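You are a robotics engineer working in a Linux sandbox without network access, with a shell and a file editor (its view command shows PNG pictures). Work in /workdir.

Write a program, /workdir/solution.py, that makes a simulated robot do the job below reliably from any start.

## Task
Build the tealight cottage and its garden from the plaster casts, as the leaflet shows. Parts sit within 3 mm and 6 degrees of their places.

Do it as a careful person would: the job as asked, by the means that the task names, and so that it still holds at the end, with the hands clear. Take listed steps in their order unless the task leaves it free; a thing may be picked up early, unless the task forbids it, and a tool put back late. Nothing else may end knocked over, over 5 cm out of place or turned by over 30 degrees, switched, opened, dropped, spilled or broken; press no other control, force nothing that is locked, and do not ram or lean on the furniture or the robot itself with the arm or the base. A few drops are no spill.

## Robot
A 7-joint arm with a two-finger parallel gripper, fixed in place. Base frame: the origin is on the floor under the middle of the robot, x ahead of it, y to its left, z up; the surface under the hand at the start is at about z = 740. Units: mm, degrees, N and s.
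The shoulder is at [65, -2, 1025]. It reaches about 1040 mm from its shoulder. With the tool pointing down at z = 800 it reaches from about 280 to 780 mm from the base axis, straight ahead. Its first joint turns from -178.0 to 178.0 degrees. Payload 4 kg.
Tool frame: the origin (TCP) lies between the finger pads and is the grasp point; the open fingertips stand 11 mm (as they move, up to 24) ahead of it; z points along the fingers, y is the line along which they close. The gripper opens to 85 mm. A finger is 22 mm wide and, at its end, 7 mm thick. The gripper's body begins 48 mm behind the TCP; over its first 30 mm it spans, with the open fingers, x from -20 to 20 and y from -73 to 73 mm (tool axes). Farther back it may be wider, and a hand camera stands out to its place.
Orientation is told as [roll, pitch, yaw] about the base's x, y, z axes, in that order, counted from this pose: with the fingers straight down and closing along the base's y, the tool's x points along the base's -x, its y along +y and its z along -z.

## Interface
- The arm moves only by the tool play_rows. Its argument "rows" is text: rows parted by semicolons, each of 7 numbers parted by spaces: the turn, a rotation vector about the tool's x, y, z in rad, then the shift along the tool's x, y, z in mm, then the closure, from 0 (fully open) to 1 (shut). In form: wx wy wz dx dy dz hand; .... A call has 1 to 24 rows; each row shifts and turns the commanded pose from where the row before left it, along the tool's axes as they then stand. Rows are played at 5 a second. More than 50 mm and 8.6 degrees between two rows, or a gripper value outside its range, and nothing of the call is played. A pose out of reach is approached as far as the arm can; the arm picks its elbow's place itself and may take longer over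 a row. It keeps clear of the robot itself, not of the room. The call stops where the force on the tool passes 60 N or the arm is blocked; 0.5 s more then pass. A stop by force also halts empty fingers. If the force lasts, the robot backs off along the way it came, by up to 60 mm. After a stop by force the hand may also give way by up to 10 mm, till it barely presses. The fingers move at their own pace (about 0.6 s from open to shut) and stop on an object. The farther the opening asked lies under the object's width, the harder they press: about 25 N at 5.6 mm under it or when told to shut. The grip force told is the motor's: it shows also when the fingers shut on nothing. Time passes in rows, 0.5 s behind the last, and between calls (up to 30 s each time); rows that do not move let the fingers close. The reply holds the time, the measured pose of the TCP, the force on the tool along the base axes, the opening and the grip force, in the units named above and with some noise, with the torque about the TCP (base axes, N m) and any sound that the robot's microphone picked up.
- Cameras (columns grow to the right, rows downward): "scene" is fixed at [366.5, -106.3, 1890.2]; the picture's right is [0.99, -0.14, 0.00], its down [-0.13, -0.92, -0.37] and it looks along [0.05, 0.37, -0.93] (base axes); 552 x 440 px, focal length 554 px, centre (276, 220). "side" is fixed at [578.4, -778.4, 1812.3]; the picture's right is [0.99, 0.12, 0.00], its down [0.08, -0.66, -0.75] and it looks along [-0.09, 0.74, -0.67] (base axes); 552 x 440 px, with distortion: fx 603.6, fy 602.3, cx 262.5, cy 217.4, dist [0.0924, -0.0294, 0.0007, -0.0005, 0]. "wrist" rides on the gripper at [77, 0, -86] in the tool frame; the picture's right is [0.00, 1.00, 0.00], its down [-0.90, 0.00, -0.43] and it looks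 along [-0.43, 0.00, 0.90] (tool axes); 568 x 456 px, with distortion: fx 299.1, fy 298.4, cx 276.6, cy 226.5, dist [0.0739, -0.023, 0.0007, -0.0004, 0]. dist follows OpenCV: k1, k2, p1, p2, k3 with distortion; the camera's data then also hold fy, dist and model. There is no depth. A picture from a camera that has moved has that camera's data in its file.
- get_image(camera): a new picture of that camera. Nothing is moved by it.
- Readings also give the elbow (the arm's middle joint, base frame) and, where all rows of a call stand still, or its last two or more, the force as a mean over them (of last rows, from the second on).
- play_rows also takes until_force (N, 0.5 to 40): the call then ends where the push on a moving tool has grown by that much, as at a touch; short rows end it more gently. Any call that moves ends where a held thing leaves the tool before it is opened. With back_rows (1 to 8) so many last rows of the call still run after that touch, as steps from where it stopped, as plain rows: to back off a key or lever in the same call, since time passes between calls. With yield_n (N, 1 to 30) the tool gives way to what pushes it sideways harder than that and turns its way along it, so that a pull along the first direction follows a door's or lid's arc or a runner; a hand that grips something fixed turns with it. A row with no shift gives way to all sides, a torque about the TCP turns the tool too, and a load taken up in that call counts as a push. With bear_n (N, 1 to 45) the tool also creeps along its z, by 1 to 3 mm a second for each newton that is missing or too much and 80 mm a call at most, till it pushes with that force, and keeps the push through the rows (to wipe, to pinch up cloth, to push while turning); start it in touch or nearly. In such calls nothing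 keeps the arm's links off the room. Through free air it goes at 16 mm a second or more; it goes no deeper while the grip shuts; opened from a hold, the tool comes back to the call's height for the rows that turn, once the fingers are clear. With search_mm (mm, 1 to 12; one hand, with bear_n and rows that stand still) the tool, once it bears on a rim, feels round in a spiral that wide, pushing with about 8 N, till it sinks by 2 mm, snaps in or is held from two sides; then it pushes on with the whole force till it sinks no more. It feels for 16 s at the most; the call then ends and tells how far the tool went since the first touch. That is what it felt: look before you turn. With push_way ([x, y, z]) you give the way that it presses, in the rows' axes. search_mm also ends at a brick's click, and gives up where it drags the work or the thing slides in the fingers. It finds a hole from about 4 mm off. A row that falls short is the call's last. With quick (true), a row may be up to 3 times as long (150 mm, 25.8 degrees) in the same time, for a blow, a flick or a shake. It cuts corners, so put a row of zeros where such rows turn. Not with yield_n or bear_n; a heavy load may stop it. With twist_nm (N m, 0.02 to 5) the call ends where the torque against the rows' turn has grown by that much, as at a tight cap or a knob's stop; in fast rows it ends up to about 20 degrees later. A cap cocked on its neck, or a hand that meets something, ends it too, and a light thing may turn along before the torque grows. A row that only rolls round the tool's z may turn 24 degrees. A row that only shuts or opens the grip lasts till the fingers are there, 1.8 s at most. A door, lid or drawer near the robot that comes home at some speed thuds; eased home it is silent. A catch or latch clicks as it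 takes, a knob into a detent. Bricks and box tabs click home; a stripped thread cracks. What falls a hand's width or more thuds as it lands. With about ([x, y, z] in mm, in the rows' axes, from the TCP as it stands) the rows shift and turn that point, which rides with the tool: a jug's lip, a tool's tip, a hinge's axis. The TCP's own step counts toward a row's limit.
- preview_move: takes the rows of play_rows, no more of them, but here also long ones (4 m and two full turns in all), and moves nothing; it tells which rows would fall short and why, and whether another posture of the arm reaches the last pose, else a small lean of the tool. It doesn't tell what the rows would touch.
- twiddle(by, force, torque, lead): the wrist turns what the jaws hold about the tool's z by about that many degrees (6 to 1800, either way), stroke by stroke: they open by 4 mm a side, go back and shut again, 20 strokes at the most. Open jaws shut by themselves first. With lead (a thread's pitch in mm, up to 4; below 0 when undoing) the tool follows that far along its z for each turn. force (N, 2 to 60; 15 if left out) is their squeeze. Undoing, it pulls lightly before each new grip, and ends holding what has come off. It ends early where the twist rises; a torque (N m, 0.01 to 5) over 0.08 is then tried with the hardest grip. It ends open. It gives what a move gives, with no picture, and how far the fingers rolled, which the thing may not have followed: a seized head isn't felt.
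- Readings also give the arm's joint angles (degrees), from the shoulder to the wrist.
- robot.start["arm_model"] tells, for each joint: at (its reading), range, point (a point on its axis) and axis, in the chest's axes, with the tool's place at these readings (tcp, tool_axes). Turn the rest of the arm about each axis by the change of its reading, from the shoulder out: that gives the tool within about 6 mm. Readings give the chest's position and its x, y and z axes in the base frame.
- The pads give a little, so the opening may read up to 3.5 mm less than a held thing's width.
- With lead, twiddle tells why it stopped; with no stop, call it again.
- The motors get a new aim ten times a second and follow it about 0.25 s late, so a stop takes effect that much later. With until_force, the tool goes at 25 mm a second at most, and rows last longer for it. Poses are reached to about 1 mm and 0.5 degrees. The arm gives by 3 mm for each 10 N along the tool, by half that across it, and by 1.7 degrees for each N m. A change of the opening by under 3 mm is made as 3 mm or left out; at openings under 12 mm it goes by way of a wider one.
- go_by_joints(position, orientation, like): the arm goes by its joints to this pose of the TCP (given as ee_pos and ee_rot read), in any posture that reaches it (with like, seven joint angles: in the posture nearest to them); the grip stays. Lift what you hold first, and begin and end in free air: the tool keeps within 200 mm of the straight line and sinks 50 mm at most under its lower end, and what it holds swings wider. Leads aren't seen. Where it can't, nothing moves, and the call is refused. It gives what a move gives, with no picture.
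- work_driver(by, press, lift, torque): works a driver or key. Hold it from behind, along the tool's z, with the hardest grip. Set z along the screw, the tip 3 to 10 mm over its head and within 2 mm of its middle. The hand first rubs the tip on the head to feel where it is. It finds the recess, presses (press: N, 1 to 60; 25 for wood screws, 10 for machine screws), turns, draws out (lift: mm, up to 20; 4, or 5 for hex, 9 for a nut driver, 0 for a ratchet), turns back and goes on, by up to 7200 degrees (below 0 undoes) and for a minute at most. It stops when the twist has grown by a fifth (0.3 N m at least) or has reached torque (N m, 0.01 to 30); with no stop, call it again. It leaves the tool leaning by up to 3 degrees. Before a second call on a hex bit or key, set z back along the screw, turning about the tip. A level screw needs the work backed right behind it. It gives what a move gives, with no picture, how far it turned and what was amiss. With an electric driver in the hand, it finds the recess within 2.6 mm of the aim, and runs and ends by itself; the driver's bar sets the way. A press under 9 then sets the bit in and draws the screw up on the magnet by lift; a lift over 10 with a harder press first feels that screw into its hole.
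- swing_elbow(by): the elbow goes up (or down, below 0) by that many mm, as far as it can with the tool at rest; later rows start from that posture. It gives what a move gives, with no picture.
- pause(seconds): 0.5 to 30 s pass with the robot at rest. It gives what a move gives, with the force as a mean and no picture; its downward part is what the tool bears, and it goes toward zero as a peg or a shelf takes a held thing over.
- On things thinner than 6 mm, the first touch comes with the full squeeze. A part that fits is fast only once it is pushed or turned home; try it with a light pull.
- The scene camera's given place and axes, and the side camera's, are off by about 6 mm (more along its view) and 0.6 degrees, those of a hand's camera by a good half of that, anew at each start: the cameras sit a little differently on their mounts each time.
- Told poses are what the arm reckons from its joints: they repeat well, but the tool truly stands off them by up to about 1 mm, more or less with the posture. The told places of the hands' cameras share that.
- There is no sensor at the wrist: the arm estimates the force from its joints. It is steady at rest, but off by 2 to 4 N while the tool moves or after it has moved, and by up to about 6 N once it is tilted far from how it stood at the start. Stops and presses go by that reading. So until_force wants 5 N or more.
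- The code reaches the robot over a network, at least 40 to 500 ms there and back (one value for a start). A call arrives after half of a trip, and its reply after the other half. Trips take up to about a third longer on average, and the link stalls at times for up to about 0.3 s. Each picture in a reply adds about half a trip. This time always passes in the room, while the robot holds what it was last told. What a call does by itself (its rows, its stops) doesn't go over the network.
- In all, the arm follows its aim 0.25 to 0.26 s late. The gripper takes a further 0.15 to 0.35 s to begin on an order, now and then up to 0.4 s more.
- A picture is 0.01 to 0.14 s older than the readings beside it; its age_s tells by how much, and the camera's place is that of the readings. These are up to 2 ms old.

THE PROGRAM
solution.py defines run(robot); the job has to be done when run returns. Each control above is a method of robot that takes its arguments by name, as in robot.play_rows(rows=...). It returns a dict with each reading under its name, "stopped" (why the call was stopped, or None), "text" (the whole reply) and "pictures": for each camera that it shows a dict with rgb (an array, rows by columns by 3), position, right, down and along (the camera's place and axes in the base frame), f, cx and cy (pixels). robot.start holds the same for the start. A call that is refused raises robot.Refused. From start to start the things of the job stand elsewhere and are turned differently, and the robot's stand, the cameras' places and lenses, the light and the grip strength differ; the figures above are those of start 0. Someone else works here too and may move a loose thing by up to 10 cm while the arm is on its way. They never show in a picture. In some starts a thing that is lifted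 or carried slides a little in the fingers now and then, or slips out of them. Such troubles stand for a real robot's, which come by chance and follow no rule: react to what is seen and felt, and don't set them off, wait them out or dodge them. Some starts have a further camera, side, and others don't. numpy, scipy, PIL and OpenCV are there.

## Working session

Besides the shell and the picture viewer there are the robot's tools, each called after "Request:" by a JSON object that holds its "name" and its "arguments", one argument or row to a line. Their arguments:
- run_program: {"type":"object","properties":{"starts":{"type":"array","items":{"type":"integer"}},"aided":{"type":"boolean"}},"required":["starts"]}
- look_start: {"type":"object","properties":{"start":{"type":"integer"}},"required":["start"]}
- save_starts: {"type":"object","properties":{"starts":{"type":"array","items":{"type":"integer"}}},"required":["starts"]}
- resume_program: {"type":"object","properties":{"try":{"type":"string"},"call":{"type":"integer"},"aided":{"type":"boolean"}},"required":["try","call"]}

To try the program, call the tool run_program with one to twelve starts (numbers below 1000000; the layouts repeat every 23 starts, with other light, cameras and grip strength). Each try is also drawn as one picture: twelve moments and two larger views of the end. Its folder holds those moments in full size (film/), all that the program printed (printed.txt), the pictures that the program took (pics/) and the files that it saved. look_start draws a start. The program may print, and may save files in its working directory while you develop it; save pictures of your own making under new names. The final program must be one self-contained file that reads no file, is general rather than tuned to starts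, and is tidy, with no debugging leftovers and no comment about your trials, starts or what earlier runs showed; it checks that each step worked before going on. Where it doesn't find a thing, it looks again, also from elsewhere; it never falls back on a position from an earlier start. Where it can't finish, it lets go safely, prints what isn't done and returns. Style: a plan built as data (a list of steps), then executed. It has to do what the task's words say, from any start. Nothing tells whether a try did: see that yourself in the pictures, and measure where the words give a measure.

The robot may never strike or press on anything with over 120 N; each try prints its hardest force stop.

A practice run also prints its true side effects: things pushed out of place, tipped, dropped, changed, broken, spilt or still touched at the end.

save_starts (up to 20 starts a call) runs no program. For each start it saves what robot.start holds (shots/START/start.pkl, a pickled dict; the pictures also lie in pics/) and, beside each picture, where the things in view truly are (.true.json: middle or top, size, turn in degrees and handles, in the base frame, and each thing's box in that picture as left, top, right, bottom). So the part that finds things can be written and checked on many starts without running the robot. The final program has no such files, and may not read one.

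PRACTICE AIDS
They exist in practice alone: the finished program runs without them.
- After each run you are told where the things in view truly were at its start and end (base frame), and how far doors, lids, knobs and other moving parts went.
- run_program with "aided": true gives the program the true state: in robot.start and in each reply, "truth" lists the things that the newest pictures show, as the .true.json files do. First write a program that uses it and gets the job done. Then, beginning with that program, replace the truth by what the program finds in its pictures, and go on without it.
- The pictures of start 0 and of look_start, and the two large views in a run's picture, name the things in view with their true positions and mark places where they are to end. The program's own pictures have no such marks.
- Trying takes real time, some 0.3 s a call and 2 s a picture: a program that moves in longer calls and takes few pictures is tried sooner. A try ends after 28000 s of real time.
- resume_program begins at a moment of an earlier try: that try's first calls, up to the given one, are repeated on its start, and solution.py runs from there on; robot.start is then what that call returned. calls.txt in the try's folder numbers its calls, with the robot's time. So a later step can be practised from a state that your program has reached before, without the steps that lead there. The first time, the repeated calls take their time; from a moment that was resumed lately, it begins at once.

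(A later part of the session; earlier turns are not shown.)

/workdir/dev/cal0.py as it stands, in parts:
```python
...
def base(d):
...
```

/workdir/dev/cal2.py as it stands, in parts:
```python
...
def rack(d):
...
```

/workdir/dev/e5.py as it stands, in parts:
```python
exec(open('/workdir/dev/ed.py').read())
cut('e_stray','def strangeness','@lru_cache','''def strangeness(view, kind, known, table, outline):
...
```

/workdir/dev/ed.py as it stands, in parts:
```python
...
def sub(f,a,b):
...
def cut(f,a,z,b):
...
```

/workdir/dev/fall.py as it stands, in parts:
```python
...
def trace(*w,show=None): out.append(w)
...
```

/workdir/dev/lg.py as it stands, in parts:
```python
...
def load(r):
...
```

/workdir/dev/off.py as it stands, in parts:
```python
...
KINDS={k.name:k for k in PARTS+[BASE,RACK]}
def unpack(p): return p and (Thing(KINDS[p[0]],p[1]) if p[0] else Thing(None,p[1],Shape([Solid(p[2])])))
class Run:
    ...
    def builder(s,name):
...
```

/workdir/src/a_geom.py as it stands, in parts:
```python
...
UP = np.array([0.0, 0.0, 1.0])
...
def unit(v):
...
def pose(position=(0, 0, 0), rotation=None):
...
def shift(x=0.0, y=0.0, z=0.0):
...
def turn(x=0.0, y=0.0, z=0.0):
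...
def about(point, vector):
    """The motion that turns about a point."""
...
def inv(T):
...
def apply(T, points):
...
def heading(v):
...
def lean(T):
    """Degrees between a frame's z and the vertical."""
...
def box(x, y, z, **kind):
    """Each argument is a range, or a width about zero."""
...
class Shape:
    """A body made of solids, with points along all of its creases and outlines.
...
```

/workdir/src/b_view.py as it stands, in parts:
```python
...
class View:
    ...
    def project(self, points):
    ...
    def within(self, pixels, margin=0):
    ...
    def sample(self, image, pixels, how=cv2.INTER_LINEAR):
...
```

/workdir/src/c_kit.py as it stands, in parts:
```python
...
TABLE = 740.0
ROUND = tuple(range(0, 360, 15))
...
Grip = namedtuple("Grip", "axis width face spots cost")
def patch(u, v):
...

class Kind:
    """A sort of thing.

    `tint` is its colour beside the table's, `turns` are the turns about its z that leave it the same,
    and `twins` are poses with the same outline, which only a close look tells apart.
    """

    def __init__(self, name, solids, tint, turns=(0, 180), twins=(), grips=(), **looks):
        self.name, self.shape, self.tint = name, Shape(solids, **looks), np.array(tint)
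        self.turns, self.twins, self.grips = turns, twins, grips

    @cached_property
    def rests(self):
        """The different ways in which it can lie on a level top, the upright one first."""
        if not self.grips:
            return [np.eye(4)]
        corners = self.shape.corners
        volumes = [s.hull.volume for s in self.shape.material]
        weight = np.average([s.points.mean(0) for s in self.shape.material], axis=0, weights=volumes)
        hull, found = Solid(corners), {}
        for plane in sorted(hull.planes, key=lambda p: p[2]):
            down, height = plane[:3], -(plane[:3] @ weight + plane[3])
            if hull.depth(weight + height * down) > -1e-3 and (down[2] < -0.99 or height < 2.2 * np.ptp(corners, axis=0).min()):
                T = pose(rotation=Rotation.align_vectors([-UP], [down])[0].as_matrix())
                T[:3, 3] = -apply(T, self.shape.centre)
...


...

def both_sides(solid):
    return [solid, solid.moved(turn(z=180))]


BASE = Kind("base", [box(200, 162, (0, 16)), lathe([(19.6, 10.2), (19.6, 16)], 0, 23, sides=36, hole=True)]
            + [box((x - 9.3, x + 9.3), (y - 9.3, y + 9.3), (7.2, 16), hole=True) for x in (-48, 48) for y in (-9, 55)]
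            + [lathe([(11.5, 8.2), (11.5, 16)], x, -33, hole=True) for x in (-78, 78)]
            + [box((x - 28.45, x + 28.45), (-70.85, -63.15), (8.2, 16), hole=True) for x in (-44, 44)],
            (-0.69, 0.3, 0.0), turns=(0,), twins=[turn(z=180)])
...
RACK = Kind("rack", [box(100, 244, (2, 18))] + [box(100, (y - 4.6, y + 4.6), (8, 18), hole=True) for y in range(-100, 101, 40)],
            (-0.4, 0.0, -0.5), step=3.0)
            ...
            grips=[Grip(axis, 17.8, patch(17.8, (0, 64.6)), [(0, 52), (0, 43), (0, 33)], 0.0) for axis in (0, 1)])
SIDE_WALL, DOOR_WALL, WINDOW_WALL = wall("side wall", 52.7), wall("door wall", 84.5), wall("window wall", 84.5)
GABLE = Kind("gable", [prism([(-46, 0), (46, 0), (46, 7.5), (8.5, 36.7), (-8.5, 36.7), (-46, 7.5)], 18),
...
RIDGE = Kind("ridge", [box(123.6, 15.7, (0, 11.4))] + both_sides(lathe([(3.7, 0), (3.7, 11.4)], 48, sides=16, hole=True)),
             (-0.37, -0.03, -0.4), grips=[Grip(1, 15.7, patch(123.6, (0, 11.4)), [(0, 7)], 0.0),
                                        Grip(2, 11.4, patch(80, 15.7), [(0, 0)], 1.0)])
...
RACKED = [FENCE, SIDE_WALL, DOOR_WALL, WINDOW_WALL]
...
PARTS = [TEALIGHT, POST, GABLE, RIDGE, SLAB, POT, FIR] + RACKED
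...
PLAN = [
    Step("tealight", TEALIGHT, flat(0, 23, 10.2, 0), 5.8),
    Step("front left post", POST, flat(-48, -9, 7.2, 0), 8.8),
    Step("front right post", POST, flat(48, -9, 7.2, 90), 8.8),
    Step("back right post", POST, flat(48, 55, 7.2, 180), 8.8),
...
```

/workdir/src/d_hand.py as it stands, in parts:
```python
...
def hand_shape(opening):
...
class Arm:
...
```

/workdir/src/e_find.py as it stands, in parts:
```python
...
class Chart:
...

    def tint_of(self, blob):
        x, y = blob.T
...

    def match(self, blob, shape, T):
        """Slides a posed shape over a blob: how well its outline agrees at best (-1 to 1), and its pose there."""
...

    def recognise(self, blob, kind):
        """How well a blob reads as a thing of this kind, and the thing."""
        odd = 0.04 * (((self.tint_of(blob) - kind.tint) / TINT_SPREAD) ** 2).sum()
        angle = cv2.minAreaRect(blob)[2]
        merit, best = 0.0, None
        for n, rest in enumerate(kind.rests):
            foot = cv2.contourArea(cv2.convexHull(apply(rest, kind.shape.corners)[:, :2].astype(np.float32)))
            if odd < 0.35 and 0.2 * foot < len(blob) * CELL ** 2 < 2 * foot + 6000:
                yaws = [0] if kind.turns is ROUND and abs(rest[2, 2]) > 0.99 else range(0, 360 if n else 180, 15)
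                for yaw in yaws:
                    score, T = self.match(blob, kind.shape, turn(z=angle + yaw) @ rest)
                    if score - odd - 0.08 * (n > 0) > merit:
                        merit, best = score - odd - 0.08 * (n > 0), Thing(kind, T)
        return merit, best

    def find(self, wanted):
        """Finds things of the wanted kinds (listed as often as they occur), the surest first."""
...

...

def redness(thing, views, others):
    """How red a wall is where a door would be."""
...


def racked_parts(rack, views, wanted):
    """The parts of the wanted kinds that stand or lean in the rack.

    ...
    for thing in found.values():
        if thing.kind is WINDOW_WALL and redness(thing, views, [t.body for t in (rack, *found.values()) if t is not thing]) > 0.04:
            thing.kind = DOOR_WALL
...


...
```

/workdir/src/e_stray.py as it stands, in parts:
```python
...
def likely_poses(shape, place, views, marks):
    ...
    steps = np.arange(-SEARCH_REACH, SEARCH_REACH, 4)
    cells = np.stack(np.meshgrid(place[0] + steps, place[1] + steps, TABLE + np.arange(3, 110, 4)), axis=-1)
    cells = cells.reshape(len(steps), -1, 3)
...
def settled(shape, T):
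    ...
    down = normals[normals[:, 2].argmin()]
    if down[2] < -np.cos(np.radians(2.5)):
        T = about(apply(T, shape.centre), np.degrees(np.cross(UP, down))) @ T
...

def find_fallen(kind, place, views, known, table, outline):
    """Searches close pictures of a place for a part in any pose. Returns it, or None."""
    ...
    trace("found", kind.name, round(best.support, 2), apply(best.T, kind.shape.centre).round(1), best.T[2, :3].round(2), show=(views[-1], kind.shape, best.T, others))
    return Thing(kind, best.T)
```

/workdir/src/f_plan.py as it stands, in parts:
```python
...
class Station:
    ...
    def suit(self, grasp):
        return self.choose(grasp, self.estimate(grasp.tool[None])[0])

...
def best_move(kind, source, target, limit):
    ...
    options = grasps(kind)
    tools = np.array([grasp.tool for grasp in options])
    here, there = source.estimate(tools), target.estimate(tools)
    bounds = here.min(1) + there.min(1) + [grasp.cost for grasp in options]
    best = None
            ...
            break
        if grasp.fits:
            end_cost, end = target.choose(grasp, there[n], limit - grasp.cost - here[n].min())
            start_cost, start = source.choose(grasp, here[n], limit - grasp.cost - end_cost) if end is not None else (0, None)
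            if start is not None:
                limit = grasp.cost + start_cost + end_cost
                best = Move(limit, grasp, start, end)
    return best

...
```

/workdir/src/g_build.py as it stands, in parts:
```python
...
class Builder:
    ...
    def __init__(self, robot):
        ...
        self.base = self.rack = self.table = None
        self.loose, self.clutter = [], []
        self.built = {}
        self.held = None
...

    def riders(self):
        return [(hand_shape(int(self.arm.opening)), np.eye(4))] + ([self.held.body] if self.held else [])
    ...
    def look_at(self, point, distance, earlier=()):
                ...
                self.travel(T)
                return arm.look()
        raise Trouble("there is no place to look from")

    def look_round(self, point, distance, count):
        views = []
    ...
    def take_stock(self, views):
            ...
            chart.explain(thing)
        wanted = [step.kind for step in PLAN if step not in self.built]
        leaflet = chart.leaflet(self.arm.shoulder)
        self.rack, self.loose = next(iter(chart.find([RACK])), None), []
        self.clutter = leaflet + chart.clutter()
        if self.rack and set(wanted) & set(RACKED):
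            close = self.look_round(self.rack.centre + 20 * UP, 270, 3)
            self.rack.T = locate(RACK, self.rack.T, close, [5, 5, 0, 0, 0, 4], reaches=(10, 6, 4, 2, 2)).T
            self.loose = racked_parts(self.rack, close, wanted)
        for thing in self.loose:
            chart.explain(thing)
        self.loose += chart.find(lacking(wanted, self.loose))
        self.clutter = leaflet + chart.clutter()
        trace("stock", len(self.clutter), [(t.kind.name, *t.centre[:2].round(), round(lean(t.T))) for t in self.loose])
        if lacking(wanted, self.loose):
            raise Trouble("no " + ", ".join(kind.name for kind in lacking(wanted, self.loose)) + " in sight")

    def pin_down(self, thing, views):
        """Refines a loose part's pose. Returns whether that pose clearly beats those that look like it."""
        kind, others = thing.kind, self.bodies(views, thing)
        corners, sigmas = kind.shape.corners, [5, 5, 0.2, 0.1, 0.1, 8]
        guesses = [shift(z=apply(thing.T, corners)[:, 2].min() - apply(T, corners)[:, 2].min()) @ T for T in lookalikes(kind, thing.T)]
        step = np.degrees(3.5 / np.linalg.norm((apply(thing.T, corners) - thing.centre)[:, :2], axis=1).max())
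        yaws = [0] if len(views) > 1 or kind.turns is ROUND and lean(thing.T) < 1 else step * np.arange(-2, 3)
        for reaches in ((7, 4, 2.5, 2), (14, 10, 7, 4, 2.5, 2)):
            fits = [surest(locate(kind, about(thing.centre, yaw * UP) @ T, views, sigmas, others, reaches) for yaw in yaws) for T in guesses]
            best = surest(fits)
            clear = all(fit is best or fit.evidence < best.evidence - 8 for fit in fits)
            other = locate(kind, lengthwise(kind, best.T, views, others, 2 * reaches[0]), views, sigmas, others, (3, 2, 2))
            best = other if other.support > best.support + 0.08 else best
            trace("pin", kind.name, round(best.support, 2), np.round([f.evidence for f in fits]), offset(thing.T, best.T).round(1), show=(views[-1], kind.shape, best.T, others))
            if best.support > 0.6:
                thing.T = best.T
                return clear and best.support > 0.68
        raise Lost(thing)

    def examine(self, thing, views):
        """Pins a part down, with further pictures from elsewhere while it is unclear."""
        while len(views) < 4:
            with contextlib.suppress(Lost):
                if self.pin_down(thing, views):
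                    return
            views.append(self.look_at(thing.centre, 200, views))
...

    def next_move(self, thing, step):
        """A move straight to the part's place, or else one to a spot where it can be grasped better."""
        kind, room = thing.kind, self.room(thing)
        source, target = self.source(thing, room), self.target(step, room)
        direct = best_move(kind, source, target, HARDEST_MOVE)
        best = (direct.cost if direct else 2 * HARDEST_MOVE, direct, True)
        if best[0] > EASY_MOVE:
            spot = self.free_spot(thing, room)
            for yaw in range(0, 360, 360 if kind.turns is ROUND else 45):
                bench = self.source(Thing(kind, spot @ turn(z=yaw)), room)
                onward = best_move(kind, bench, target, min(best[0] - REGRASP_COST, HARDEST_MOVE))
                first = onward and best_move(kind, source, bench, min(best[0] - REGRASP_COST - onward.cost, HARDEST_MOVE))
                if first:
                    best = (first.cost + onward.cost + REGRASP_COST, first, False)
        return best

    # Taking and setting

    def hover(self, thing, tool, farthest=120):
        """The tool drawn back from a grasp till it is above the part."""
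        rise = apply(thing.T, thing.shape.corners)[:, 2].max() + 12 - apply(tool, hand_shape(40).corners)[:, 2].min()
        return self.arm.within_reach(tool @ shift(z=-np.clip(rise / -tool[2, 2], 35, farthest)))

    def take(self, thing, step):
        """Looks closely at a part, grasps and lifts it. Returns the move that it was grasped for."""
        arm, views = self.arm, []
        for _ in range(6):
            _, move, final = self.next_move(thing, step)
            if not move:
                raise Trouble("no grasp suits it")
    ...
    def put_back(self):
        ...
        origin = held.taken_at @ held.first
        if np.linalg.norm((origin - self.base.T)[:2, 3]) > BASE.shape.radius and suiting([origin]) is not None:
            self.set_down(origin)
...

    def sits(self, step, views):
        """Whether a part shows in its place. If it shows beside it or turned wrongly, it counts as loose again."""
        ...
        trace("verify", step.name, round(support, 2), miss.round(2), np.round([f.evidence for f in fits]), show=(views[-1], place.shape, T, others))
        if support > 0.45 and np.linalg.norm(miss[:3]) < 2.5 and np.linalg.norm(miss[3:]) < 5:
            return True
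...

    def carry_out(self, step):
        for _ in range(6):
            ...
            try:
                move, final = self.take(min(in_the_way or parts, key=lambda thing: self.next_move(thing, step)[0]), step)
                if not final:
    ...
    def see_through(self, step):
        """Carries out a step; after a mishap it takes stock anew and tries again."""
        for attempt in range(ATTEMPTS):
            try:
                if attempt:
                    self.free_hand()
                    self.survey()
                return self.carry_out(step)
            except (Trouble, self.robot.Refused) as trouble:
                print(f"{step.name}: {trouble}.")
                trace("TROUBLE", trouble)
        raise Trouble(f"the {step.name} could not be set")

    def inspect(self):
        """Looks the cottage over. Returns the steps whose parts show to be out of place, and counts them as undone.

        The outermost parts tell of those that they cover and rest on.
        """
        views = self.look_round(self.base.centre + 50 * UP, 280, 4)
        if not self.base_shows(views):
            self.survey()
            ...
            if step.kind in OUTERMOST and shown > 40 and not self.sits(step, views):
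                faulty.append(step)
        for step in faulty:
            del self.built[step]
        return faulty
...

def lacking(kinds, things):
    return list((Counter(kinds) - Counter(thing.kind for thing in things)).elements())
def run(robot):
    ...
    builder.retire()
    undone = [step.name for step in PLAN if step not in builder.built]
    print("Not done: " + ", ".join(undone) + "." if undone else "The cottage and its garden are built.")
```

```bash
cd /workdir && python3 dev/build.py && cp solution.py dev/clean_before_stray.py && cp -r src dev/src_before_stray && cat dev/t_debug.py && cat dev/ed.py && cat dev/off.py && cat dev/fall.py && cat dev/fall.sh && ls runs 2>/dev/null | tail -30; ls
```

```text
def _debug():
    import pickle,time,traceback,base64
    global trace,run
    np.set_printoptions(precision=2,suppress=True,linewidth=200,legacy='1.25')
    calls=[];log=[];lines=[];shows=[];state={'calls':0};saves={}
    KINDS={k.name:k for k in PARTS+[BASE,RACK]}
    look=Arm.look
    def mylook(self):
        v=look(self);v.index=len(log);log.append(('v',cv2.imencode('.png',v.rgb)[1],v.told,v.opening));return v
    Arm.look=mylook
    def pack(t): return t and (t.kind and t.kind.name,t.T,None if t.kind else t.shape.corners)
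    def unpack(p): return p and (Thing(KINDS[p[0]],p[1]) if p[0] else Thing(None,p[1],Shape([Solid(p[2])])))
    def save(name):
        b=state['b']
        saves[name]=dict(calls=state['calls'],base=pack(b.base),rack=pack(b.rack),loose=[pack(t) for t in b.loose],clutter=[pack(t) for t in b.clutter],
            built={s.name:T for s,T in b.built.items()},corr=b.arm.correction,bias=b.arm.bias,table=b.table,outline=b.outline,closure=b.arm.closure,strength=b.arm.strength,
            scene=state['scene'],hold=b.held and (pack(b.held.was),(b.held.grasp.tool,b.held.grasp.width,b.held.grasp.contact),b.held.first,b.held.taken_at,b.held.T),step=state.get('step'))
    init=Builder.__init__
    def myinit(self,robot):
        if RESUME:
            S=pickle.loads(base64.b64decode(RESUME));state['calls']=S['calls'];state['first']=S['step']
            robot.start['pictures']=dict(robot.start.get('pictures') or {},**S['scene'])
        state['scene']={k:dict(v) for k,v in robot.start['pictures'].items()}
        init(self,robot);state['b']=self
        if RESUME:
            self.base,self.rack=unpack(S['base']),unpack(S['rack']);self.loose=[unpack(p) for p in S['loose']];self.clutter=[unpack(p) for p in S['clutter']]
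            self.built={STEPS[n]:T for n,T in S['built'].items()};self.arm.correction=S['corr'];self.table=S['table'];self.calibrated=True;self.arm.closure=S['closure']
            self.arm.bias=S['bias']
            h=S.get('hold') or S.get('held') and ((S['held'][0],S['taken']@S['held'][1],None),S['grasp'][1:],S['held'][1],S['taken'],S['held'][1])
            if h: self.held=Held(unpack(h[0]),Grasp(KINDS[h[0][0]],*h[1]),h[2],h[3]);self.held.T=h[4]
            self.arm.strength=S.get('strength',25);self.arm.gauge_strength=lambda:None
            survey=self.survey
            def first(): 
                self.survey=survey
                if S['mode']=='trouble': self.free_hand();survey()
                if S['mode']=='survey': survey()
            self.survey=first
    Builder.__init__=myinit
    see=Builder.see_through
    def mysee(self,step):
        if step in self.built: return
        state['step']=step.name;save(step.name);lines.append('STEP %s @%d'%(step.name,state['calls']));see(self,step)
        if step.name==STOP: raise KeyboardInterrupt
    Builder.see_through=mysee
    def trace(*w,show=None):
        tag=''
        if w[0]=='STEP': return
        if w[0]=='TROUBLE':
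            n='T%d'%sum(k[0]=='T' for k in saves);save(n);w=w+(n,'@%d'%state['calls'])
        if show:
            v,shape,T,others=show;tag='[%d/%d] '%(len(shows),v.index)
            shows.append((v.index,v.edges_of(shape,T,others)[1],str(w[0]),T))
        lines.append(tag+' '.join(str(x) for x in w))
    class Counted:
        def __init__(self,robot): self.r=robot;self.start=dict(robot.start);self.Refused=robot.Refused
        def __getattr__(self,n):
            f=getattr(self.r,n)
            def g(**k):
                state['calls']+=1;r=f(**k);state['clock']=r.get('clock')
                t=r.get('text','');calls.append((n,k,{a:b for a,b in r.items() if a!='pictures'}))
                extra=[l for l in t.split('\n') if 'sound' in l or 'heard' in l or 'thud' in l]
                if extra: lines.append('SOUND @%d '%state['calls']+' '.join(extra))
                if r.get('stopped') and 'as much as was asked' not in r['stopped']: lines.append('STOP @%d '%state['calls']+r['stopped'])
                return r
            return g
    real=run
    def run(robot):
        t0=time.process_time()
        try: real(Counted(robot))
        except KeyboardInterrupt: pass
        except Exception:
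            lines.append(traceback.format_exc());print('CRASH',lines[-1][-120:])
        b=state['b']
        print('built',len(b.built),'N',b.arm.strength,'presses',sum(l.startswith('pressed') for l in lines))
        open('trace.txt','w').write('\n'.join(lines)+'\ncpu %.0f\n'%(time.process_time()-t0))
        pickle.dump((log,{k:v for k,v in state['scene']['wrist'].items() if k!='rgb'}),open('log.pkl','wb'))
        pickle.dump((shows,b.arm.correction),open('shows.pkl','wb'));pickle.dump(calls,open('calls.pkl','wb'));pickle.dump(saves,open('saves.pkl','wb'))
_debug()
if 'BIAS' in OPT:
    _sight=Builder.sight
    def _biased(self,step,turned):
        a=np.radians(137*PLAN.index(step));return shift(np.cos(a)*OPT['BIAS'],np.sin(a)*OPT['BIAS'],0)@_sight(self,step,turned)
    Builder.sight=_biased
if 'COLLECT' in OPT:
    import zlib
    def _collect(self,step):
        if step is not PLAN[0]: raise KeyboardInterrupt
        rng=np.random.default_rng(zlib.crc32(self.robot.start['pictures']['wrist']['rgb'].tobytes()))
        names=[rng.choice(['window wall','left wall','door wall','left fence']),rng.choice(['front left post','left gable','tealight']),rng.choice(['left chimney pot','left fir']),rng.choice(['ridge','back slab','left fence','left gable','left fir'])]
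        for n in names:
            try:
                st=STEPS[n];arm=self.arm
                th=min([t for t in self.loose if t.kind is st.kind],key=lambda t:self.next_move(t,st)[0]);self.take(th,st)
                T=arm.within_reach(shift(*rng.normal(size=2)*12,rng.uniform(20,60))@about(arm.pose[:3,3],rng.normal(size=3)*14)@arm.pose)
                arm.move(line(arm.pose,shift(z=25)@arm.pose,15)+line(shift(z=25)@arm.pose,shift(z=10)@T,15));place=arm.pose[:3,3]*(1,1,0)+(0,0,TABLE+20)
                arm.jaws(min(arm.opening+25,85));self.held=None;self.rise();arm.jaws(85)
                vs=self.look_round(place,230,5)
                trace('DROPPED',repr((st.kind.name,place.round(1).tolist(),[v.index for v in vs])));trace('TROUBLE','x')
            except Trouble as e: trace('failed',e);self.free_hand()
    Builder.carry_out=_collect
import glob
def _f(f): return glob.glob('/workdir/src/'+f.replace('.py','')+'*.py')[0]
def sub(f,a,b):
    f=_f(f);s=open(f).read();assert s.count(a)==1,(f,s.count(a),a[:60]);open(f,'w').write(s.replace(a,b))
def cut(f,a,z,b):
    f=_f(f);s=open(f).read();i=s.index(a);j=s.index(z,i+1);open(f,'w').write(s[:i]+b+s[j:])
import pickle,numpy as np,sys,glob,time,os
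exec('\n'.join(open(f).read() for f in sorted(glob.glob('/workdir/src/*.py'))))
np.set_printoptions(precision=2,suppress=True,linewidth=200,legacy='1.25')
KINDS={k.name:k for k in PARTS+[BASE,RACK]}
def unpack(p): return p and (Thing(KINDS[p[0]],p[1]) if p[0] else Thing(None,p[1],Shape([Solid(p[2])])))
class Run:
    def __init__(s,r):
        s.d=r if os.path.isdir(r) else glob.glob('/workdir/runs/%s*'%r)[0]
        s.log,s.K=pickle.load(open(s.d+'/log.pkl','rb'));s.shows,s.corr=pickle.load(open(s.d+'/shows.pkl','rb'))
        s.saves=pickle.load(open(s.d+'/saves.pkl','rb'))
        s.tools=[l[2]@inv(CAMERA_MOUNT) for l in s.log]
    def view(s,i):
        _,rgb,told,op=s.log[i]
        p=dict(s.K,rgb=cv2.imdecode(rgb,1),position=told[:3,3],right=told[:3,0],down=told[:3,1],along=told[:3,2])
        v=View(p,s.corr);v.tool=s.tools[i];v.opening=op;v.screens=[(finger_screen(int(round(op))),v.tool)];return v
    def sweeps(s):
        hi=[abs(T[2,3]-1050)<3 and abs(180-lean(T)-25.5)<2 for T in s.tools];out=[]
        for k,g in itertools.groupby(range(len(hi)),lambda i:hi[i]):
            g=list(g)
            if k and len(g)>4: out.append(g)
        return out
    def builder(s,name):
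        S=s.saves[name];b=Builder.__new__(Builder)
        start=pickle.load(open('/workdir/shots/0/start.pkl','rb'))
        b.arm=Arm(type('R',(),dict(start=start)))
        b.base,b.rack=unpack(S['base']),unpack(S['rack']);b.loose=[unpack(p) for p in S['loose']];b.clutter=[unpack(p) for p in S['clutter']]
        b.built={STEPS[n]:T for n,T in S['built'].items()};b.table=S['table'];b.outline=S['outline'];b.held=b.grasp=None
        return b
def tile(ims,n,f='/workdir/view/a.png'):
    rows=[]
    for i in range(0,len(ims),n):
        q=ims[i:i+n];h=max(x.shape[0] for x in q);rows.append(np.hstack([cv2.copyMakeBorder(x,0,h-x.shape[0],0,2,0) for x in q]))
    w=max(x.shape[1] for x in rows)
    cv2.imwrite(f,np.vstack([cv2.copyMakeBorder(x,0,2,0,w-x.shape[1],0) for x in rows]))
def chart_im(ch,things=()):
    im=np.zeros(ch.bare.shape+(3,),'uint8');im[(np.array(ch.layers)>0).any(0)]=(90,90,90);im[ch.bare]=(120,70,30)
    for th in things:
        for s in th.shape.material: cv2.polylines(im,[cv2.convexHull(ch.cells(apply(th.T,s.points)).round().astype('int32'))],True,(0,255,255) if th.kind else (0,0,255))
    x,y,w,h=cv2.boundingRect(ch.top);return im[y:y+h,x:x+w][::-1]
exec(open('/workdir/dev/off.py').read())
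out=[]
def trace(*w,show=None): out.append(w)
if not hasattr(Kind,'likenesses'): Kind.likenesses=property(lambda s:[np.eye(4),turn(z=180)])
NV=int(os.environ.get('NV',4))
def cases(runs):
  for s in runs:
    if s=='x':
        R=Run('030_start21');b=R.builder('T1');b.loose=[t for t in b.loose if t.kind not in (DOOR_WALL,WINDOW_WALL)]
        yield 'x',R,b,[('window wall',[305,525,760],[87,88,89],None)]*2;continue
    R=Run('031_start%s'%s);L=[eval(l[8:]) for l in open(R.d+'/trace.txt') if l.startswith('DROPPED')]
    yield s,R,None,[c+('T%d'%i,) for i,c in enumerate(L)]
ims=[]
for s,R,b0,L in cases(sys.argv[2:]):
    extra=[]
    for n,p,idx,T in L:
        b=b0 or R.builder(T);vs=[R.view(i) for i in idx[:NV]];out.clear();t0=time.time()
        known=[t for t in b.things() if t.kind or t.shape.radius>150]+extra
        th=find_fallen(KINDS[n],np.array(p,float),vs,known,b.table,b.outline)
        F=sorted([w for w in out if w[0]=='fallen'],key=lambda w:-w[3])
        print(s,n,'%.0fs'%(time.time()-t0),[w[2:] for w in out if w[0]=='found'],[(w[2],w[3],w[4][0]) for w in F[:4]],flush=True)
        v=vs[0];c=v.project(th.centre if th else np.array(p));z=1.3
        im=cv2.warpAffine(v.rgb[:,:,::-1],np.float32([[z,0,105-z*c[0]],[0,z,100-z*c[1]]]),(210,200))
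        im=np.clip((im/255.)**0.75*255,0,255).astype('uint8');cv2.putText(im,'%s %s'%(s,n),(3,14),0,0.5,(0,255,255),1)
        if th:
            for u in (v.edges_of(*th.body,[t.body for t in known if t.kind])[1]-c)*z+(105,100): cv2.circle(im,(int(u[0]*16),int(u[1]*16)),10,(0,0,255),-1,cv2.LINE_AA,4)
            extra.append(th)
        ims.append(im)
tile(ims,8,'/workdir/view/%s.png'%sys.argv[1])
export OMP_NUM_THREADS=1 OPENBLAS_NUM_THREADS=1; cd /workdir; python3 dev/fall.py a x 0 1 2 3 4 > /tmp/a.txt 2>&1 & python3 dev/fall.py b 5 6 7 8 9 > /tmp/b.txt 2>&1; wait; cat /tmp/a.txt /tmp/b.txt | sed 's/array//g; s/  */ /g; s/[][()]//g' | cut -c1-${1:-110}; python3 -c "
import cv2,numpy as np;cv2.imwrite('/workdir/view/a.png',np.vstack([cv2.imread('/workdir/view/%s.png'%n) for n in 'ab']))"
027_start8
028_start18
028_start19
028_start20
028_start21
028_start22
028_start23
028_start25
028_start27
028_start29
029_start12
029_start13
030_start19
030_start20
030_start21
030_start22
030_start23
030_start25
030_start27
030_start29
031_start0
031_start1
031_start2
031_start3
031_start4
031_start5
031_start6
031_start7
031_start8
031_start9
dev
pics
runs
shots
solution.py
src
start0
view
```

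```bash
cd /workdir && cat > /tmp/e1.py <<'EOF'
exec(open('/workdir/dev/ed.py').read())
cut('c_kit','class Kind:','def both_sides','''class Kind:
    """A sort of thing.

    `tint` is its colour beside the table's, `turns` are the turns about its z that leave it the same,
    and `twins` are poses with the same outline, which only a close look tells apart. `rests` are
    the poses in which it may be stood on the table for a new grasp, the upright one first.
    """

    def __init__(self, name, solids, tint, turns=(0, 180), twins=(), grips=(), rests=(np.eye(4),), shutters=(), **looks):
        self.name, self.shape, self.tint = name, Shape(solids, **looks), np.array(tint)
        self.turns, self.twins, self.grips, self.rests, self.shutters = turns, twins, grips, rests, shutters


def wall(name, length, shutters):
    """A wall, with blue shutters at some distances from its middle."""
    grips = [Grip(1, 6.85, patch(length, (0, 55.4)), [(0, 46), (-14, 46), (14, 46), (-length / 2 + 9, 28), (length / 2 - 9, 28)], 0.0),
             Grip(0, length, patch(6.85, (0, 55.4)), [(0, 42), (0, 28)], 1.5),
             Grip(2, 55.4, patch(length, 6.85), [(0, 0), (-length / 4, 0), (length / 4, 0)], 2.0)]
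    on_end = shift(z=length / 2) @ turn(y=90) @ shift(z=-27.7)
    return Kind(name, [box(length, 6.85, (0, 55.4))], (-0.43, 0.0, 0.2), grips=grips, rests=(np.eye(4), on_end),
                shutters=[(side * x, z) for side in (-1, 1) for x in shutters for z in range(23, 41, 2)])


''')
sub('c_kit','''SIDE_WALL, DOOR_WALL, WINDOW_WALL = wall("side wall", 52.7), wall("door wall", 84.5), wall("window wall", 84.5)''',
'''SIDE_WALL = wall("side wall", 52.7, [9.6])
DOOR_WALL = wall("door wall", 84.5, [14.5, 33.5])
WINDOW_WALL = wall("window wall", 84.5, [7.6, 26.6])
DOOR = [(x, z) for x in (-4, 0, 4) for z in range(13, 32, 3)]''')
cut('e_find','    def tint_of(self, blob):','    def match','''    def has_colour(self, blob, kind):
        """How far a blob's colour lies from that of a kind: about 1 at the most for such a thing."""
        x, y = blob.T
        tint = np.median(np.vstack([t[y, x][layer[y, x] > 0] for t, layer in zip(self.tints, self.layers)]).astype(float), axis=0)
        return (((tint - kind.tint) / TINT_SPREAD) ** 2).sum() / 8.75

'''.replace('has_colour','oddness'))
cut('e_find','    def recognise','    def find(self','''    def recognise(self, blob, kind):
        """How well a blob reads as an upright thing of this kind, and the thing."""
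        odd, foot = self.oddness(blob, kind), cv2.contourArea(cv2.convexHull(kind.shape.corners[:, :2].astype(np.float32)))
        if odd > 1 or not 0.2 * foot < len(blob) * CELL ** 2 < 2 * foot + 6000:
            return 0.0, None
        yaws = cv2.minAreaRect(blob)[2] + np.arange(0, 1 if kind.turns is ROUND else 180, 15)
        score, T = max((self.match(blob, kind.shape, turn(z=yaw)) for yaw in yaws), key=lambda match: match[0])
        return score - 0.35 * odd, Thing(kind, T)

    def traces_of(self, kinds):
        """The places of the blobs that have the colour of one of these kinds."""
        return [np.r_[self.origin + CELL * blob.mean(0), TABLE] for blob in self.blobs()
                if any(self.oddness(blob, kind) < 1 for kind in kinds)]

''')
cut('e_find','def redness','def racked_parts','''def paintwork(wall, spots, views, others):
    """The tints that show at some spots (x and z) on a wall."""
    values = [np.zeros(3)]
    for view in views:
        eye = apply(inv(wall.T), view.eye)
        points = apply(wall.T, [(x, 3.5 * np.sign(eye[1]), z) for x, z in spots])
        pixels = view.project(points)
        shown = view.within(pixels, 3) & (abs(unit(eye)[1]) > 0.2)
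        for shape, T in list(others) + view.screens:
            shown &= ~shape.hides(apply(inv(T), view.eye), apply(inv(T), points))
        values += list(view.sample(tints(view.rgb), pixels[None])[0, shown])
    return np.array(values)


def has_red_door(wall, views, others):
    return np.median(paintwork(wall, DOOR, views, others)[:, 1]) < -0.04


''')
sub('e_find','''redness(thing, views, [t.body for t in (rack, *found.values()) if t is not thing]) > 0.04''','''has_red_door(thing, views, [t.body for t in (rack, *found.values()) if t is not thing])''')
sub('e_stray','TABLE + np.arange(3, 110, 4)','TABLE + np.arange(3, 145, 4)')
sub('e_stray','''    if down[2] < -np.cos(np.radians(2.5)):''','''    if down[2] < -np.cos(max(np.radians(2.5), 1.5 / shape.radius)):''')
sub('e_stray','''def find_fallen(''','''def right_way_round(thing, views, others):
    """Settles what a part's outline leaves open. A wall's shutters tell which wall it is and where its top is."""
    def turned(angle):
        return thing.T @ about(thing.shape.centre, (0, angle, 0))

    if thing.kind.turns is ROUND:
        return Thing(thing.kind, thing.T @ turn(z=heading(thing.T[2])))
    if thing.kind is RIDGE and lean(thing.T) > 90:
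        return Thing(RIDGE, turned(180))
    if thing.kind is SIDE_WALL:
        readings = [Thing(SIDE_WALL, turned(angle)) for angle in (0, 90, 180, 270)]
    elif thing.kind.shutters:
        readings = [Thing(kind, turned(angle)) for kind in (DOOR_WALL, WINDOW_WALL) for angle in (0, 180)]
    else:
        return thing
    trace("blue", [round(paintwork(wall, wall.kind.shutters, views, others)[:, 0].mean(), 2) for wall in readings])
    return max(readings, key=lambda wall: paintwork(wall, wall.kind.shutters, views, others)[:, 0].mean())


def find_fallen(''')
sub('e_stray','''    return Thing(kind, best.T)''','''    return right_way_round(Thing(kind, best.T), views, others)''')

sub('g_build','''        self.loose, self.clutter = [], []
        self.built = {}''','''        self.loose, self.clutter, self.mishaps = [], [], []
        self.built = {}''')
sub('g_build','''    def riders(self):''','''    def undone(self):
        return [step for step in PLAN if step not in self.built]

    def missing(self):
        """The kinds of the parts that are still needed but have not been found."""
        return list((Counter(step.kind for step in self.undone()) - Counter(thing.kind for thing in self.loose)).elements())

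    def riders(self):''')
sub('g_build','''                return arm.look()
        raise Trouble("there is no place to look from")''','''                return arm.look()
        if distance < 350:
            return self.look_at(point, distance + 50, earlier)
        raise Trouble("there is no place to look from")''')
cut('g_build','        wanted = [step.kind for step in PLAN','    def pin_down','''        leaflet = chart.leaflet(self.arm.shoulder)
        self.rack, self.loose = next(iter(chart.find([RACK])), None), []
        self.clutter = leaflet + chart.clutter()
        if self.rack and set(self.missing()) & set(RACKED):
            close = self.look_round(self.rack.centre + 20 * UP, 270, 3)
            self.rack.T = locate(RACK, self.rack.T, close, [5, 5, 0, 0, 0, 4], reaches=(10, 6, 4, 2, 2)).T
            self.loose = racked_parts(self.rack, close, self.missing())
        for thing in self.loose:
            chart.explain(thing)
        self.loose += [thing for thing in chart.find(self.missing())
                       if all(np.linalg.norm(thing.centre - place) > 8 for place in self.mishaps)]
        self.clutter = leaflet + chart.clutter()
        if self.missing() and self.mishaps:
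            self.find_strays(chart, leaflet)
            self.clutter = leaflet + chart.clutter()
        trace("stock", len(self.clutter), [(t.kind.name, *t.centre[:2].round(), round(lean(t.T))) for t in self.loose])
        if self.missing():
            raise Trouble("no " + ", ".join(kind.name for kind in self.missing()) + " in sight")

    def find_strays(self, chart, leaflet):
        """Looks closely for missing parts, which may have fallen in any pose: in the place that is next to be
        filled, where things went wrong, and wherever the table is covered by something of their colour."""
        def apart(a, b):
            return np.linalg.norm((a - b)[:2])

        step, searched = self.undone()[0], []
        seat = apply(self.base.T @ step.place, step.kind.shape.centre)
        if step.kind in self.missing() and apart(seat, self.mishaps[-1]) < 80 and self.sits(step, self.look_round(seat, 230, 3), 0.6):
            self.built[step] = step.place
        traces = sorted(chart.traces_of(self.missing()), key=lambda place: apart(place, self.mishaps[-1]))
        for place in self.mishaps[-1:] + traces[:3] + self.mishaps[-2:-5:-1]:
            if self.missing() and all(apart(place, other) > 50 for other in searched):
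                searched.append(place)
                views = self.look_round(np.r_[place[:2], TABLE + 20], 230, 4)
                for kind in self.missing():
                    known = leaflet + [thing for thing in self.things() if thing.kind]
                    thing = find_fallen(kind, place, views, known, self.table, self.outline)
                    if thing:
                        self.loose.append(thing)
                        chart.explain(thing)

''')
cut('g_build','    def next_move','    # Taking and setting','''    def next_move(self, thing, step):
        """A move straight to the part's place, or else one to a spot where it can be grasped better.

        A fallen part that can't be stood upright in one move is first brought into another of its rests.
        """
        kind, room = thing.kind, self.room(thing)
        source, target = self.source(thing, room), self.target(step, room)
        direct = best_move(kind, source, target, HARDEST_MOVE)
        best = (direct.cost if direct else 2 * HARDEST_MOVE, direct, True)
        if best[0] < EASY_MOVE:
            return best
        spot = self.free_spot(thing, room)
        for rest in kind.rests:
            poses = [spot @ turn(z=yaw) @ rest for yaw in range(0, 360, 360 if kind.turns is ROUND else 45)]
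            for T in poses:
                bench = self.source(Thing(kind, T), room)
                onward = best_move(kind, bench, target, min(best[0] - REGRASP_COST, HARDEST_MOVE))
                first = onward and best_move(kind, source, bench, min(best[0] - REGRASP_COST - onward.cost, HARDEST_MOVE))
                if first:
                    best = (first.cost + onward.cost + REGRASP_COST, first, False)
            if best[1]:
                break
            target = Station(self.arm, room, poses, 40 * UP, 45)
        return best

''')
sub('g_build','''    def sits(self, step, views):''','''    def sits(self, step, views, least_support=0.45):''')
sub('g_build','''        if support > 0.45 and np''','''        if support > least_support and np''')
cut('g_build','    def carry_out','            try:\n                move, final','''    def pick(self, step):
        """The loose part that is easiest to use for a step; one that lies on the base comes first."""
        parts = [thing for thing in self.loose if thing.kind is step.kind]
        if len(parts) == 1:
            return parts[0]
        return min(parts, key=lambda thing: self.next_move(thing, step)[0] - HARDEST_MOVE * self.over_base(thing.centre))

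    def carry_out(self, step):
        for _ in range(9):
''')
sub('g_build','''self.take(min(in_the_way or parts, key=lambda thing: self.next_move(thing, step)[0]), step)''','''self.take(self.pick(step), step)''')
sub('g_build','''    def undone(self):''','''    def over_base(self, point):
        return (np.abs(apply(inv(self.base.T), point)[:2]) < BASE.shape.corners.max(0)[:2] + 10).all()

    def undone(self):''')
sub('g_build','''        if np.linalg.norm((origin - self.base.T)[:2, 3]) > BASE.shape.radius and suiting([origin]) is not None:''','''        if not self.over_base(held.was.centre) and suiting([origin]) is not None:''')
cut('g_build','        for attempt in range(ATTEMPTS):','    def inspect','''        for attempt in range(ATTEMPTS):
            try:
                if attempt:
                    self.free_hand()
                    self.survey()
                if step in self.built:
                    return
                if any(thing.kind is step.kind for thing in self.loose):
                    return self.carry_out(step)
                if attempt:
                    raise Missing(f"no {step.kind.name} was found")
            except (Trouble, self.robot.Refused) as trouble:
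                print(f"{step.name}: {trouble}.")
                self.mishaps.append(trouble.thing.centre if isinstance(trouble, Lost) else self.arm.pose[:3, 3])
                trace("TROUBLE", trouble)
        raise Trouble(f"the {step.name} could not be set")

'''.replace('''raise Missing(f"no {step.kind.name} was found")''','break'))
sub('g_build','''                faulty.append(step)
''','''                faulty.append(step)
                self.mishaps.append(thing.centre + 20 * UP)
''')
cut('g_build','def lacking','def run','')
sub('g_build','''    undone = [step.name for step in PLAN if step not in builder.built]
''','''    undone = [step.name for step in builder.undone()]
''')
# planner speed
sub('f_plan','''        if grasp.fits:
            end_cost, end = target.choose(grasp, there[n], limit - grasp.cost - here[n].min())
            start_cost, start = source.choose(grasp, here[n], limit - grasp.cost - end_cost) if end is not None else (0, None)
            if start is not None:
                limit = grasp.cost + start_cost + end_cost
                best = Move(limit, grasp, start, end)
''','''        end_cost, end = target.choose(grasp, there[n], limit - grasp.cost - here[n].min())
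        start_cost, start = source.choose(grasp, here[n], limit - grasp.cost - end_cost) if end is not None else (0, None)
        if start is not None and grasp.fits:
            limit = grasp.cost + start_cost + end_cost
            best = Move(limit, grasp, start, end)
''')
EOF
python3 /tmp/e1.py && grep -n "def estimate" -A8 src/f_plan.py && python3 - <<'EOF'
exec(open('/workdir/dev/off.py').read())
for k in PARTS:
    t=time.time();g=grasps(k);print(k.name,len(g),round(time.time()-t,1))
print(len(hand_shape(20).corners),len(ConvexHull(hand_shape(20).corners).vertices))
EOF
```

```text
112:    def estimate(self, tools):
113-        """Costs by reach, lean and turn alone, for each of some grasps (rows) and each of the poses (columns)."""
114-        T = self.poses[None] @ tools[:, None]
115-        leaning = np.degrees(np.arccos(np.clip(-T[..., 2, 2], -1, 1)))
116-        turning = np.linalg.norm(T[..., :3, :3] - self.arm.pose[:3, :3], axis=(-2, -1))
117-        cost = self.costs + self.arm.strain(T) + (leaning / self.easy_lean) ** 2 + np.minimum(turning / 2, 0.15)
118-        return np.where((leaning < 62) & (self.arm.posture(shift(*self.lift) @ T).slack > 5), cost, np.inf)
119-
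120-    def choose(self, grasp, estimates, limit=np.inf):
tealight 2448 0.1
post 15120 0.6
gable 5016 0.2
ridge 4894 0.2
slab 4842 0.2
chimney pot 2520 0.1
fir 2520 0.1
fence 5024 0.2
side wall 24284 1.0
door wall 19632 0.8
window wall 19632 0.8
332 51
```

```bash
cd /workdir && cat > /tmp/e2.py <<'EOF'
exec(open('/workdir/dev/ed.py').read())
cut('f_plan','    def estimate(self, tools):','    def choose','''    def estimate(self, options):
        """Costs by reach, lean and turn alone, for each of some grasps (rows) and each of the poses (columns)."""
        T = self.poses[None] @ np.array([grasp.tool for grasp in options])[:, None]
        widths = np.array([int(grasp.width) for grasp in options])
        leaning = np.degrees(np.arccos(np.clip(-T[..., 2, 2], -1, 1)))
        free = leaning < 62
        for width in set(widths):
            some, corners = free & (widths == width)[:, None], hand_shape(width).corners
            free[some] = (T[some][:, 2, :3] @ corners[ConvexHull(corners).vertices].T).min(1) + T[some][:, 2, 3] > TABLE + LEAST_GAP
        T, costs = T[free], np.where(free, self.costs + (leaning / self.easy_lean) ** 2, np.inf)
        turning = np.linalg.norm(T[:, :3, :3] - self.arm.pose[:3, :3], axis=(1, 2))
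        liftable = self.arm.posture(shift(*self.lift) @ T).slack > 5
        costs[free] += np.where(liftable, self.arm.strain(T) + np.minimum(turning / 2, 0.15), np.inf)
        return costs

''')
sub('f_plan','self.estimate(grasp.tool[None])[0]','self.estimate([grasp])[0]')
sub('f_plan','''    tools = np.array([grasp.tool for grasp in options])
    here, there = source.estimate(tools), target.estimate(tools)
''','''    here, there = source.estimate(options), target.estimate(options)
''')
EOF
python3 /tmp/e2.py && cat > dev/fplan.py <<'EOF'
exec(open('/workdir/dev/off.py').read())
def trace(*w,show=None):
    if w[0]=='blue': print('   ',w)
CACHE='/workdir/dev/fallen.pkl'
def cases(runs):
  for s in runs:
    if s=='x':
        R=Run('030_start21');b=R.builder('T1');b.loose=[t for t in b.loose if t.kind not in (DOOR_WALL,WINDOW_WALL)]
        yield 'x',R,b,[('window wall',[305,525,760],[87,88,89],None)]*2;continue
    R=Run('031_start%s'%s);L=[eval(l[8:]) for l in open(R.d+'/trace.txt') if l.startswith('DROPPED')]
    yield s,R,None,[c+('T%d'%i,) for i,c in enumerate(L)]
for s,R,b0,L in cases(sys.argv[1:]):
    extra=[]
    for j,(n,p,idx,T) in enumerate(L):
        b=b0 or R.builder(T);f='/workdir/dev/cache_fallen_%s_%d.pkl'%(s,j)
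        if os.path.exists(f): th=unpack(pickle.load(open(f,'rb')))
        else:
            vs=[R.view(i) for i in idx[:4]]
            known=[t for t in b.things() if t.kind or t.shape.radius>150]+extra
            th=find_fallen(KINDS[n],np.array(p,float),vs,known,b.table,b.outline)
            pickle.dump(th and (th.kind.name,th.T,None),open(f,'wb'))
        if not th: print(s,n,'none');continue
        extra.append(th)
        if lean(th.T)<3: continue
        b.loose=[t for t in b.loose if t not in extra]+extra;step=[st for st in PLAN if st.kind is th.kind][0]
        b.built={st:st.place for st in PLAN[:PLAN.index(step)]}
        out=[];t0=time.time();cur=th
        for _ in range(5):
            c,m,final=b.next_move(cur,step)
            if not m: out.append('NONE');break
            out.append('%.1f w%.0f lean %d/%d'%(m.cost,m.grasp.width,180-lean(m.source@m.grasp.tool),180-lean(m.target@m.grasp.tool)))
            if final: break
            b.loose.remove(cur);cur=Thing(th.kind,m.target);b.loose.append(cur)
        if cur is not th: b.loose.remove(cur)
        print(s,th.kind.name,th.centre.round(),th.T[2,:3].round(2),'r%d'%b.arm.polar(th.T)[1],'%.0fs'%(time.time()-t0),out,flush=True)
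EOF
export OMP_NUM_THREADS=1 OPENBLAS_NUM_THREADS=1; (timeout 560 python3 dev/fplan.py x 0 1 2 3 4 > /tmp/a.txt 2>&1 & timeout 560 python3 dev/fplan.py 5 6 7 8 9 > /tmp/b.txt 2>&1; wait); cat /tmp/a.txt /tmp/b.txt
```

```text
    ('blue', [-0.34, -0.36, -0.09, 0.03])
x window wall [271. 517. 790.] [0.4  0.68 0.62] r567 1s ['1.8 w7 lean 52/0']
    ('blue', [-0.22, -0.33, -0.68, -0.75])
x door wall [276. 491. 775.] [0.01 0.2  0.98] r541 75s ['3.4 w7 lean 14/10', '0.5 w7 lean 0/0']
    ('blue', [-0.1, -0.07, 0.22, 0.42])
0 window wall [419. 477. 743.] [ 0. -1.  0.] r578 1s ['NONE']
0 gable [  2. 551. 749.] [-1. -0.  0.] r583 0s ['NONE']
0 chimney pot [566. 170. 748.] [1.   0.   0.08] r537 3s ['NONE']
0 fir [543. -54. 753.] [ 0.97  0.   -0.24] r487 3s ['3.5 w30 lean 55/50', '0.7 w30 lean 0/0']
1 fence [156. 395. 761.] [ 0. -1. -0.] r408 6s ['6.8 w56 lean 60/30']
1 fir [705.  21. 753.] [ 0.97 -0.   -0.24] r615 1s ['NONE']
1 fir [627. 328. 753.] [ 0.97 -0.   -0.25] r659 3s ['3.1 w30 lean 54/50', '0.8 w30 lean 0/0']
    ('blue', [0.0, -0.08, 0.19, -0.12])
2 side wall [405. 283. 766.] [ 1. -0. -0.] r445 7s ['3.0 w7 lean 30/59', '0.9 w7 lean 0/0']
2 fir [ 667. -119.  753.] [ 0.97 -0.   -0.24] r643 2s ['NONE']
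2 fir [ 558. -192.  752.] [ 0.96  0.   -0.27] r555 3s ['5.1 w30 lean 47/60', '1.1 w30 lean 10/10']
    ('blue', [0.05, -0.15, 0.19, -0.13])
3 side wall [341. 498. 776.] [ 0.89 -0.    0.45] r579 0s ['2.4 w7 lean 53/10']
3 post none
3 chimney pot [414. 171. 749.] [1.   0.   0.06] r386 1s ['2.9 w18 lean 36/50', '0.2 w18 lean 0/0']
3 fence [204. 465. 763.] [ 0.   -1.    0.07] r473 7s ['NONE']
    ('blue', [-0.17, -0.19, 0.25, 0.48])
4 window wall [342. 517. 774.] [-0.    0.79  0.61] r609 26s ['NONE']
4 gable [116. 630. 749.] [-1. -0.  0.] r624 1s ['6.1 w6 lean 29/60', '0.3 w18 lean 0/0']
4 chimney pot [619. 270. 748.] [ 1.   -0.    0.08] r629 1s ['NONE']
    ('blue', [-0.39, -0.4, 0.2, -0.03])
5 window wall [334. 518. 793.] [-0.77  0.64  0.  ] r591 13s ['3.5 w7 lean 54/40', '5.4 w7 lean 59/30']
5 gable [166. 705. 749.] [1. 0. 0.] r709 1s ['NONE']
5 fir [731. 136. 753.] [ 0.97 -0.   -0.25] r657 2s ['NONE']
    ('blue', [-0.0, -0.02, 0.43, 0.26])
6 window wall [475. 483. 743.] [0. 1. 0.] r631 2s ['NONE']
7 post [363. 547. 749.] [-1. -0. -0.] r632 2s ['4.1 w18 lean 50/40', '0.2 w18 lean 0/0']
7 fir [718. 191. 753.] [ 0.97 -0.   -0.24] r677 2s ['NONE']
    ('blue', [0.3, 0.03, 0.49, 0.02])
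8 side wall [368. 363. 754.] [-0.1   0.95 -0.28] r478 5s ['NONE']
8 gable [251. 606. 749.] [ 1. -0.  0.] r606 0s ['NONE']
    ('blue', [0.13, -0.16, 0.36, -0.16])
9 side wall [395. 543. 761.] [-0. -1.  0.] r614 12s ['NONE']
9 chimney pot none
9 slab [642. 288. 758.] [ 0.   -0.31  0.95] r644 2s ['1.1 w22 lean 8/10', '2.2 w22 lean 30/8']
```

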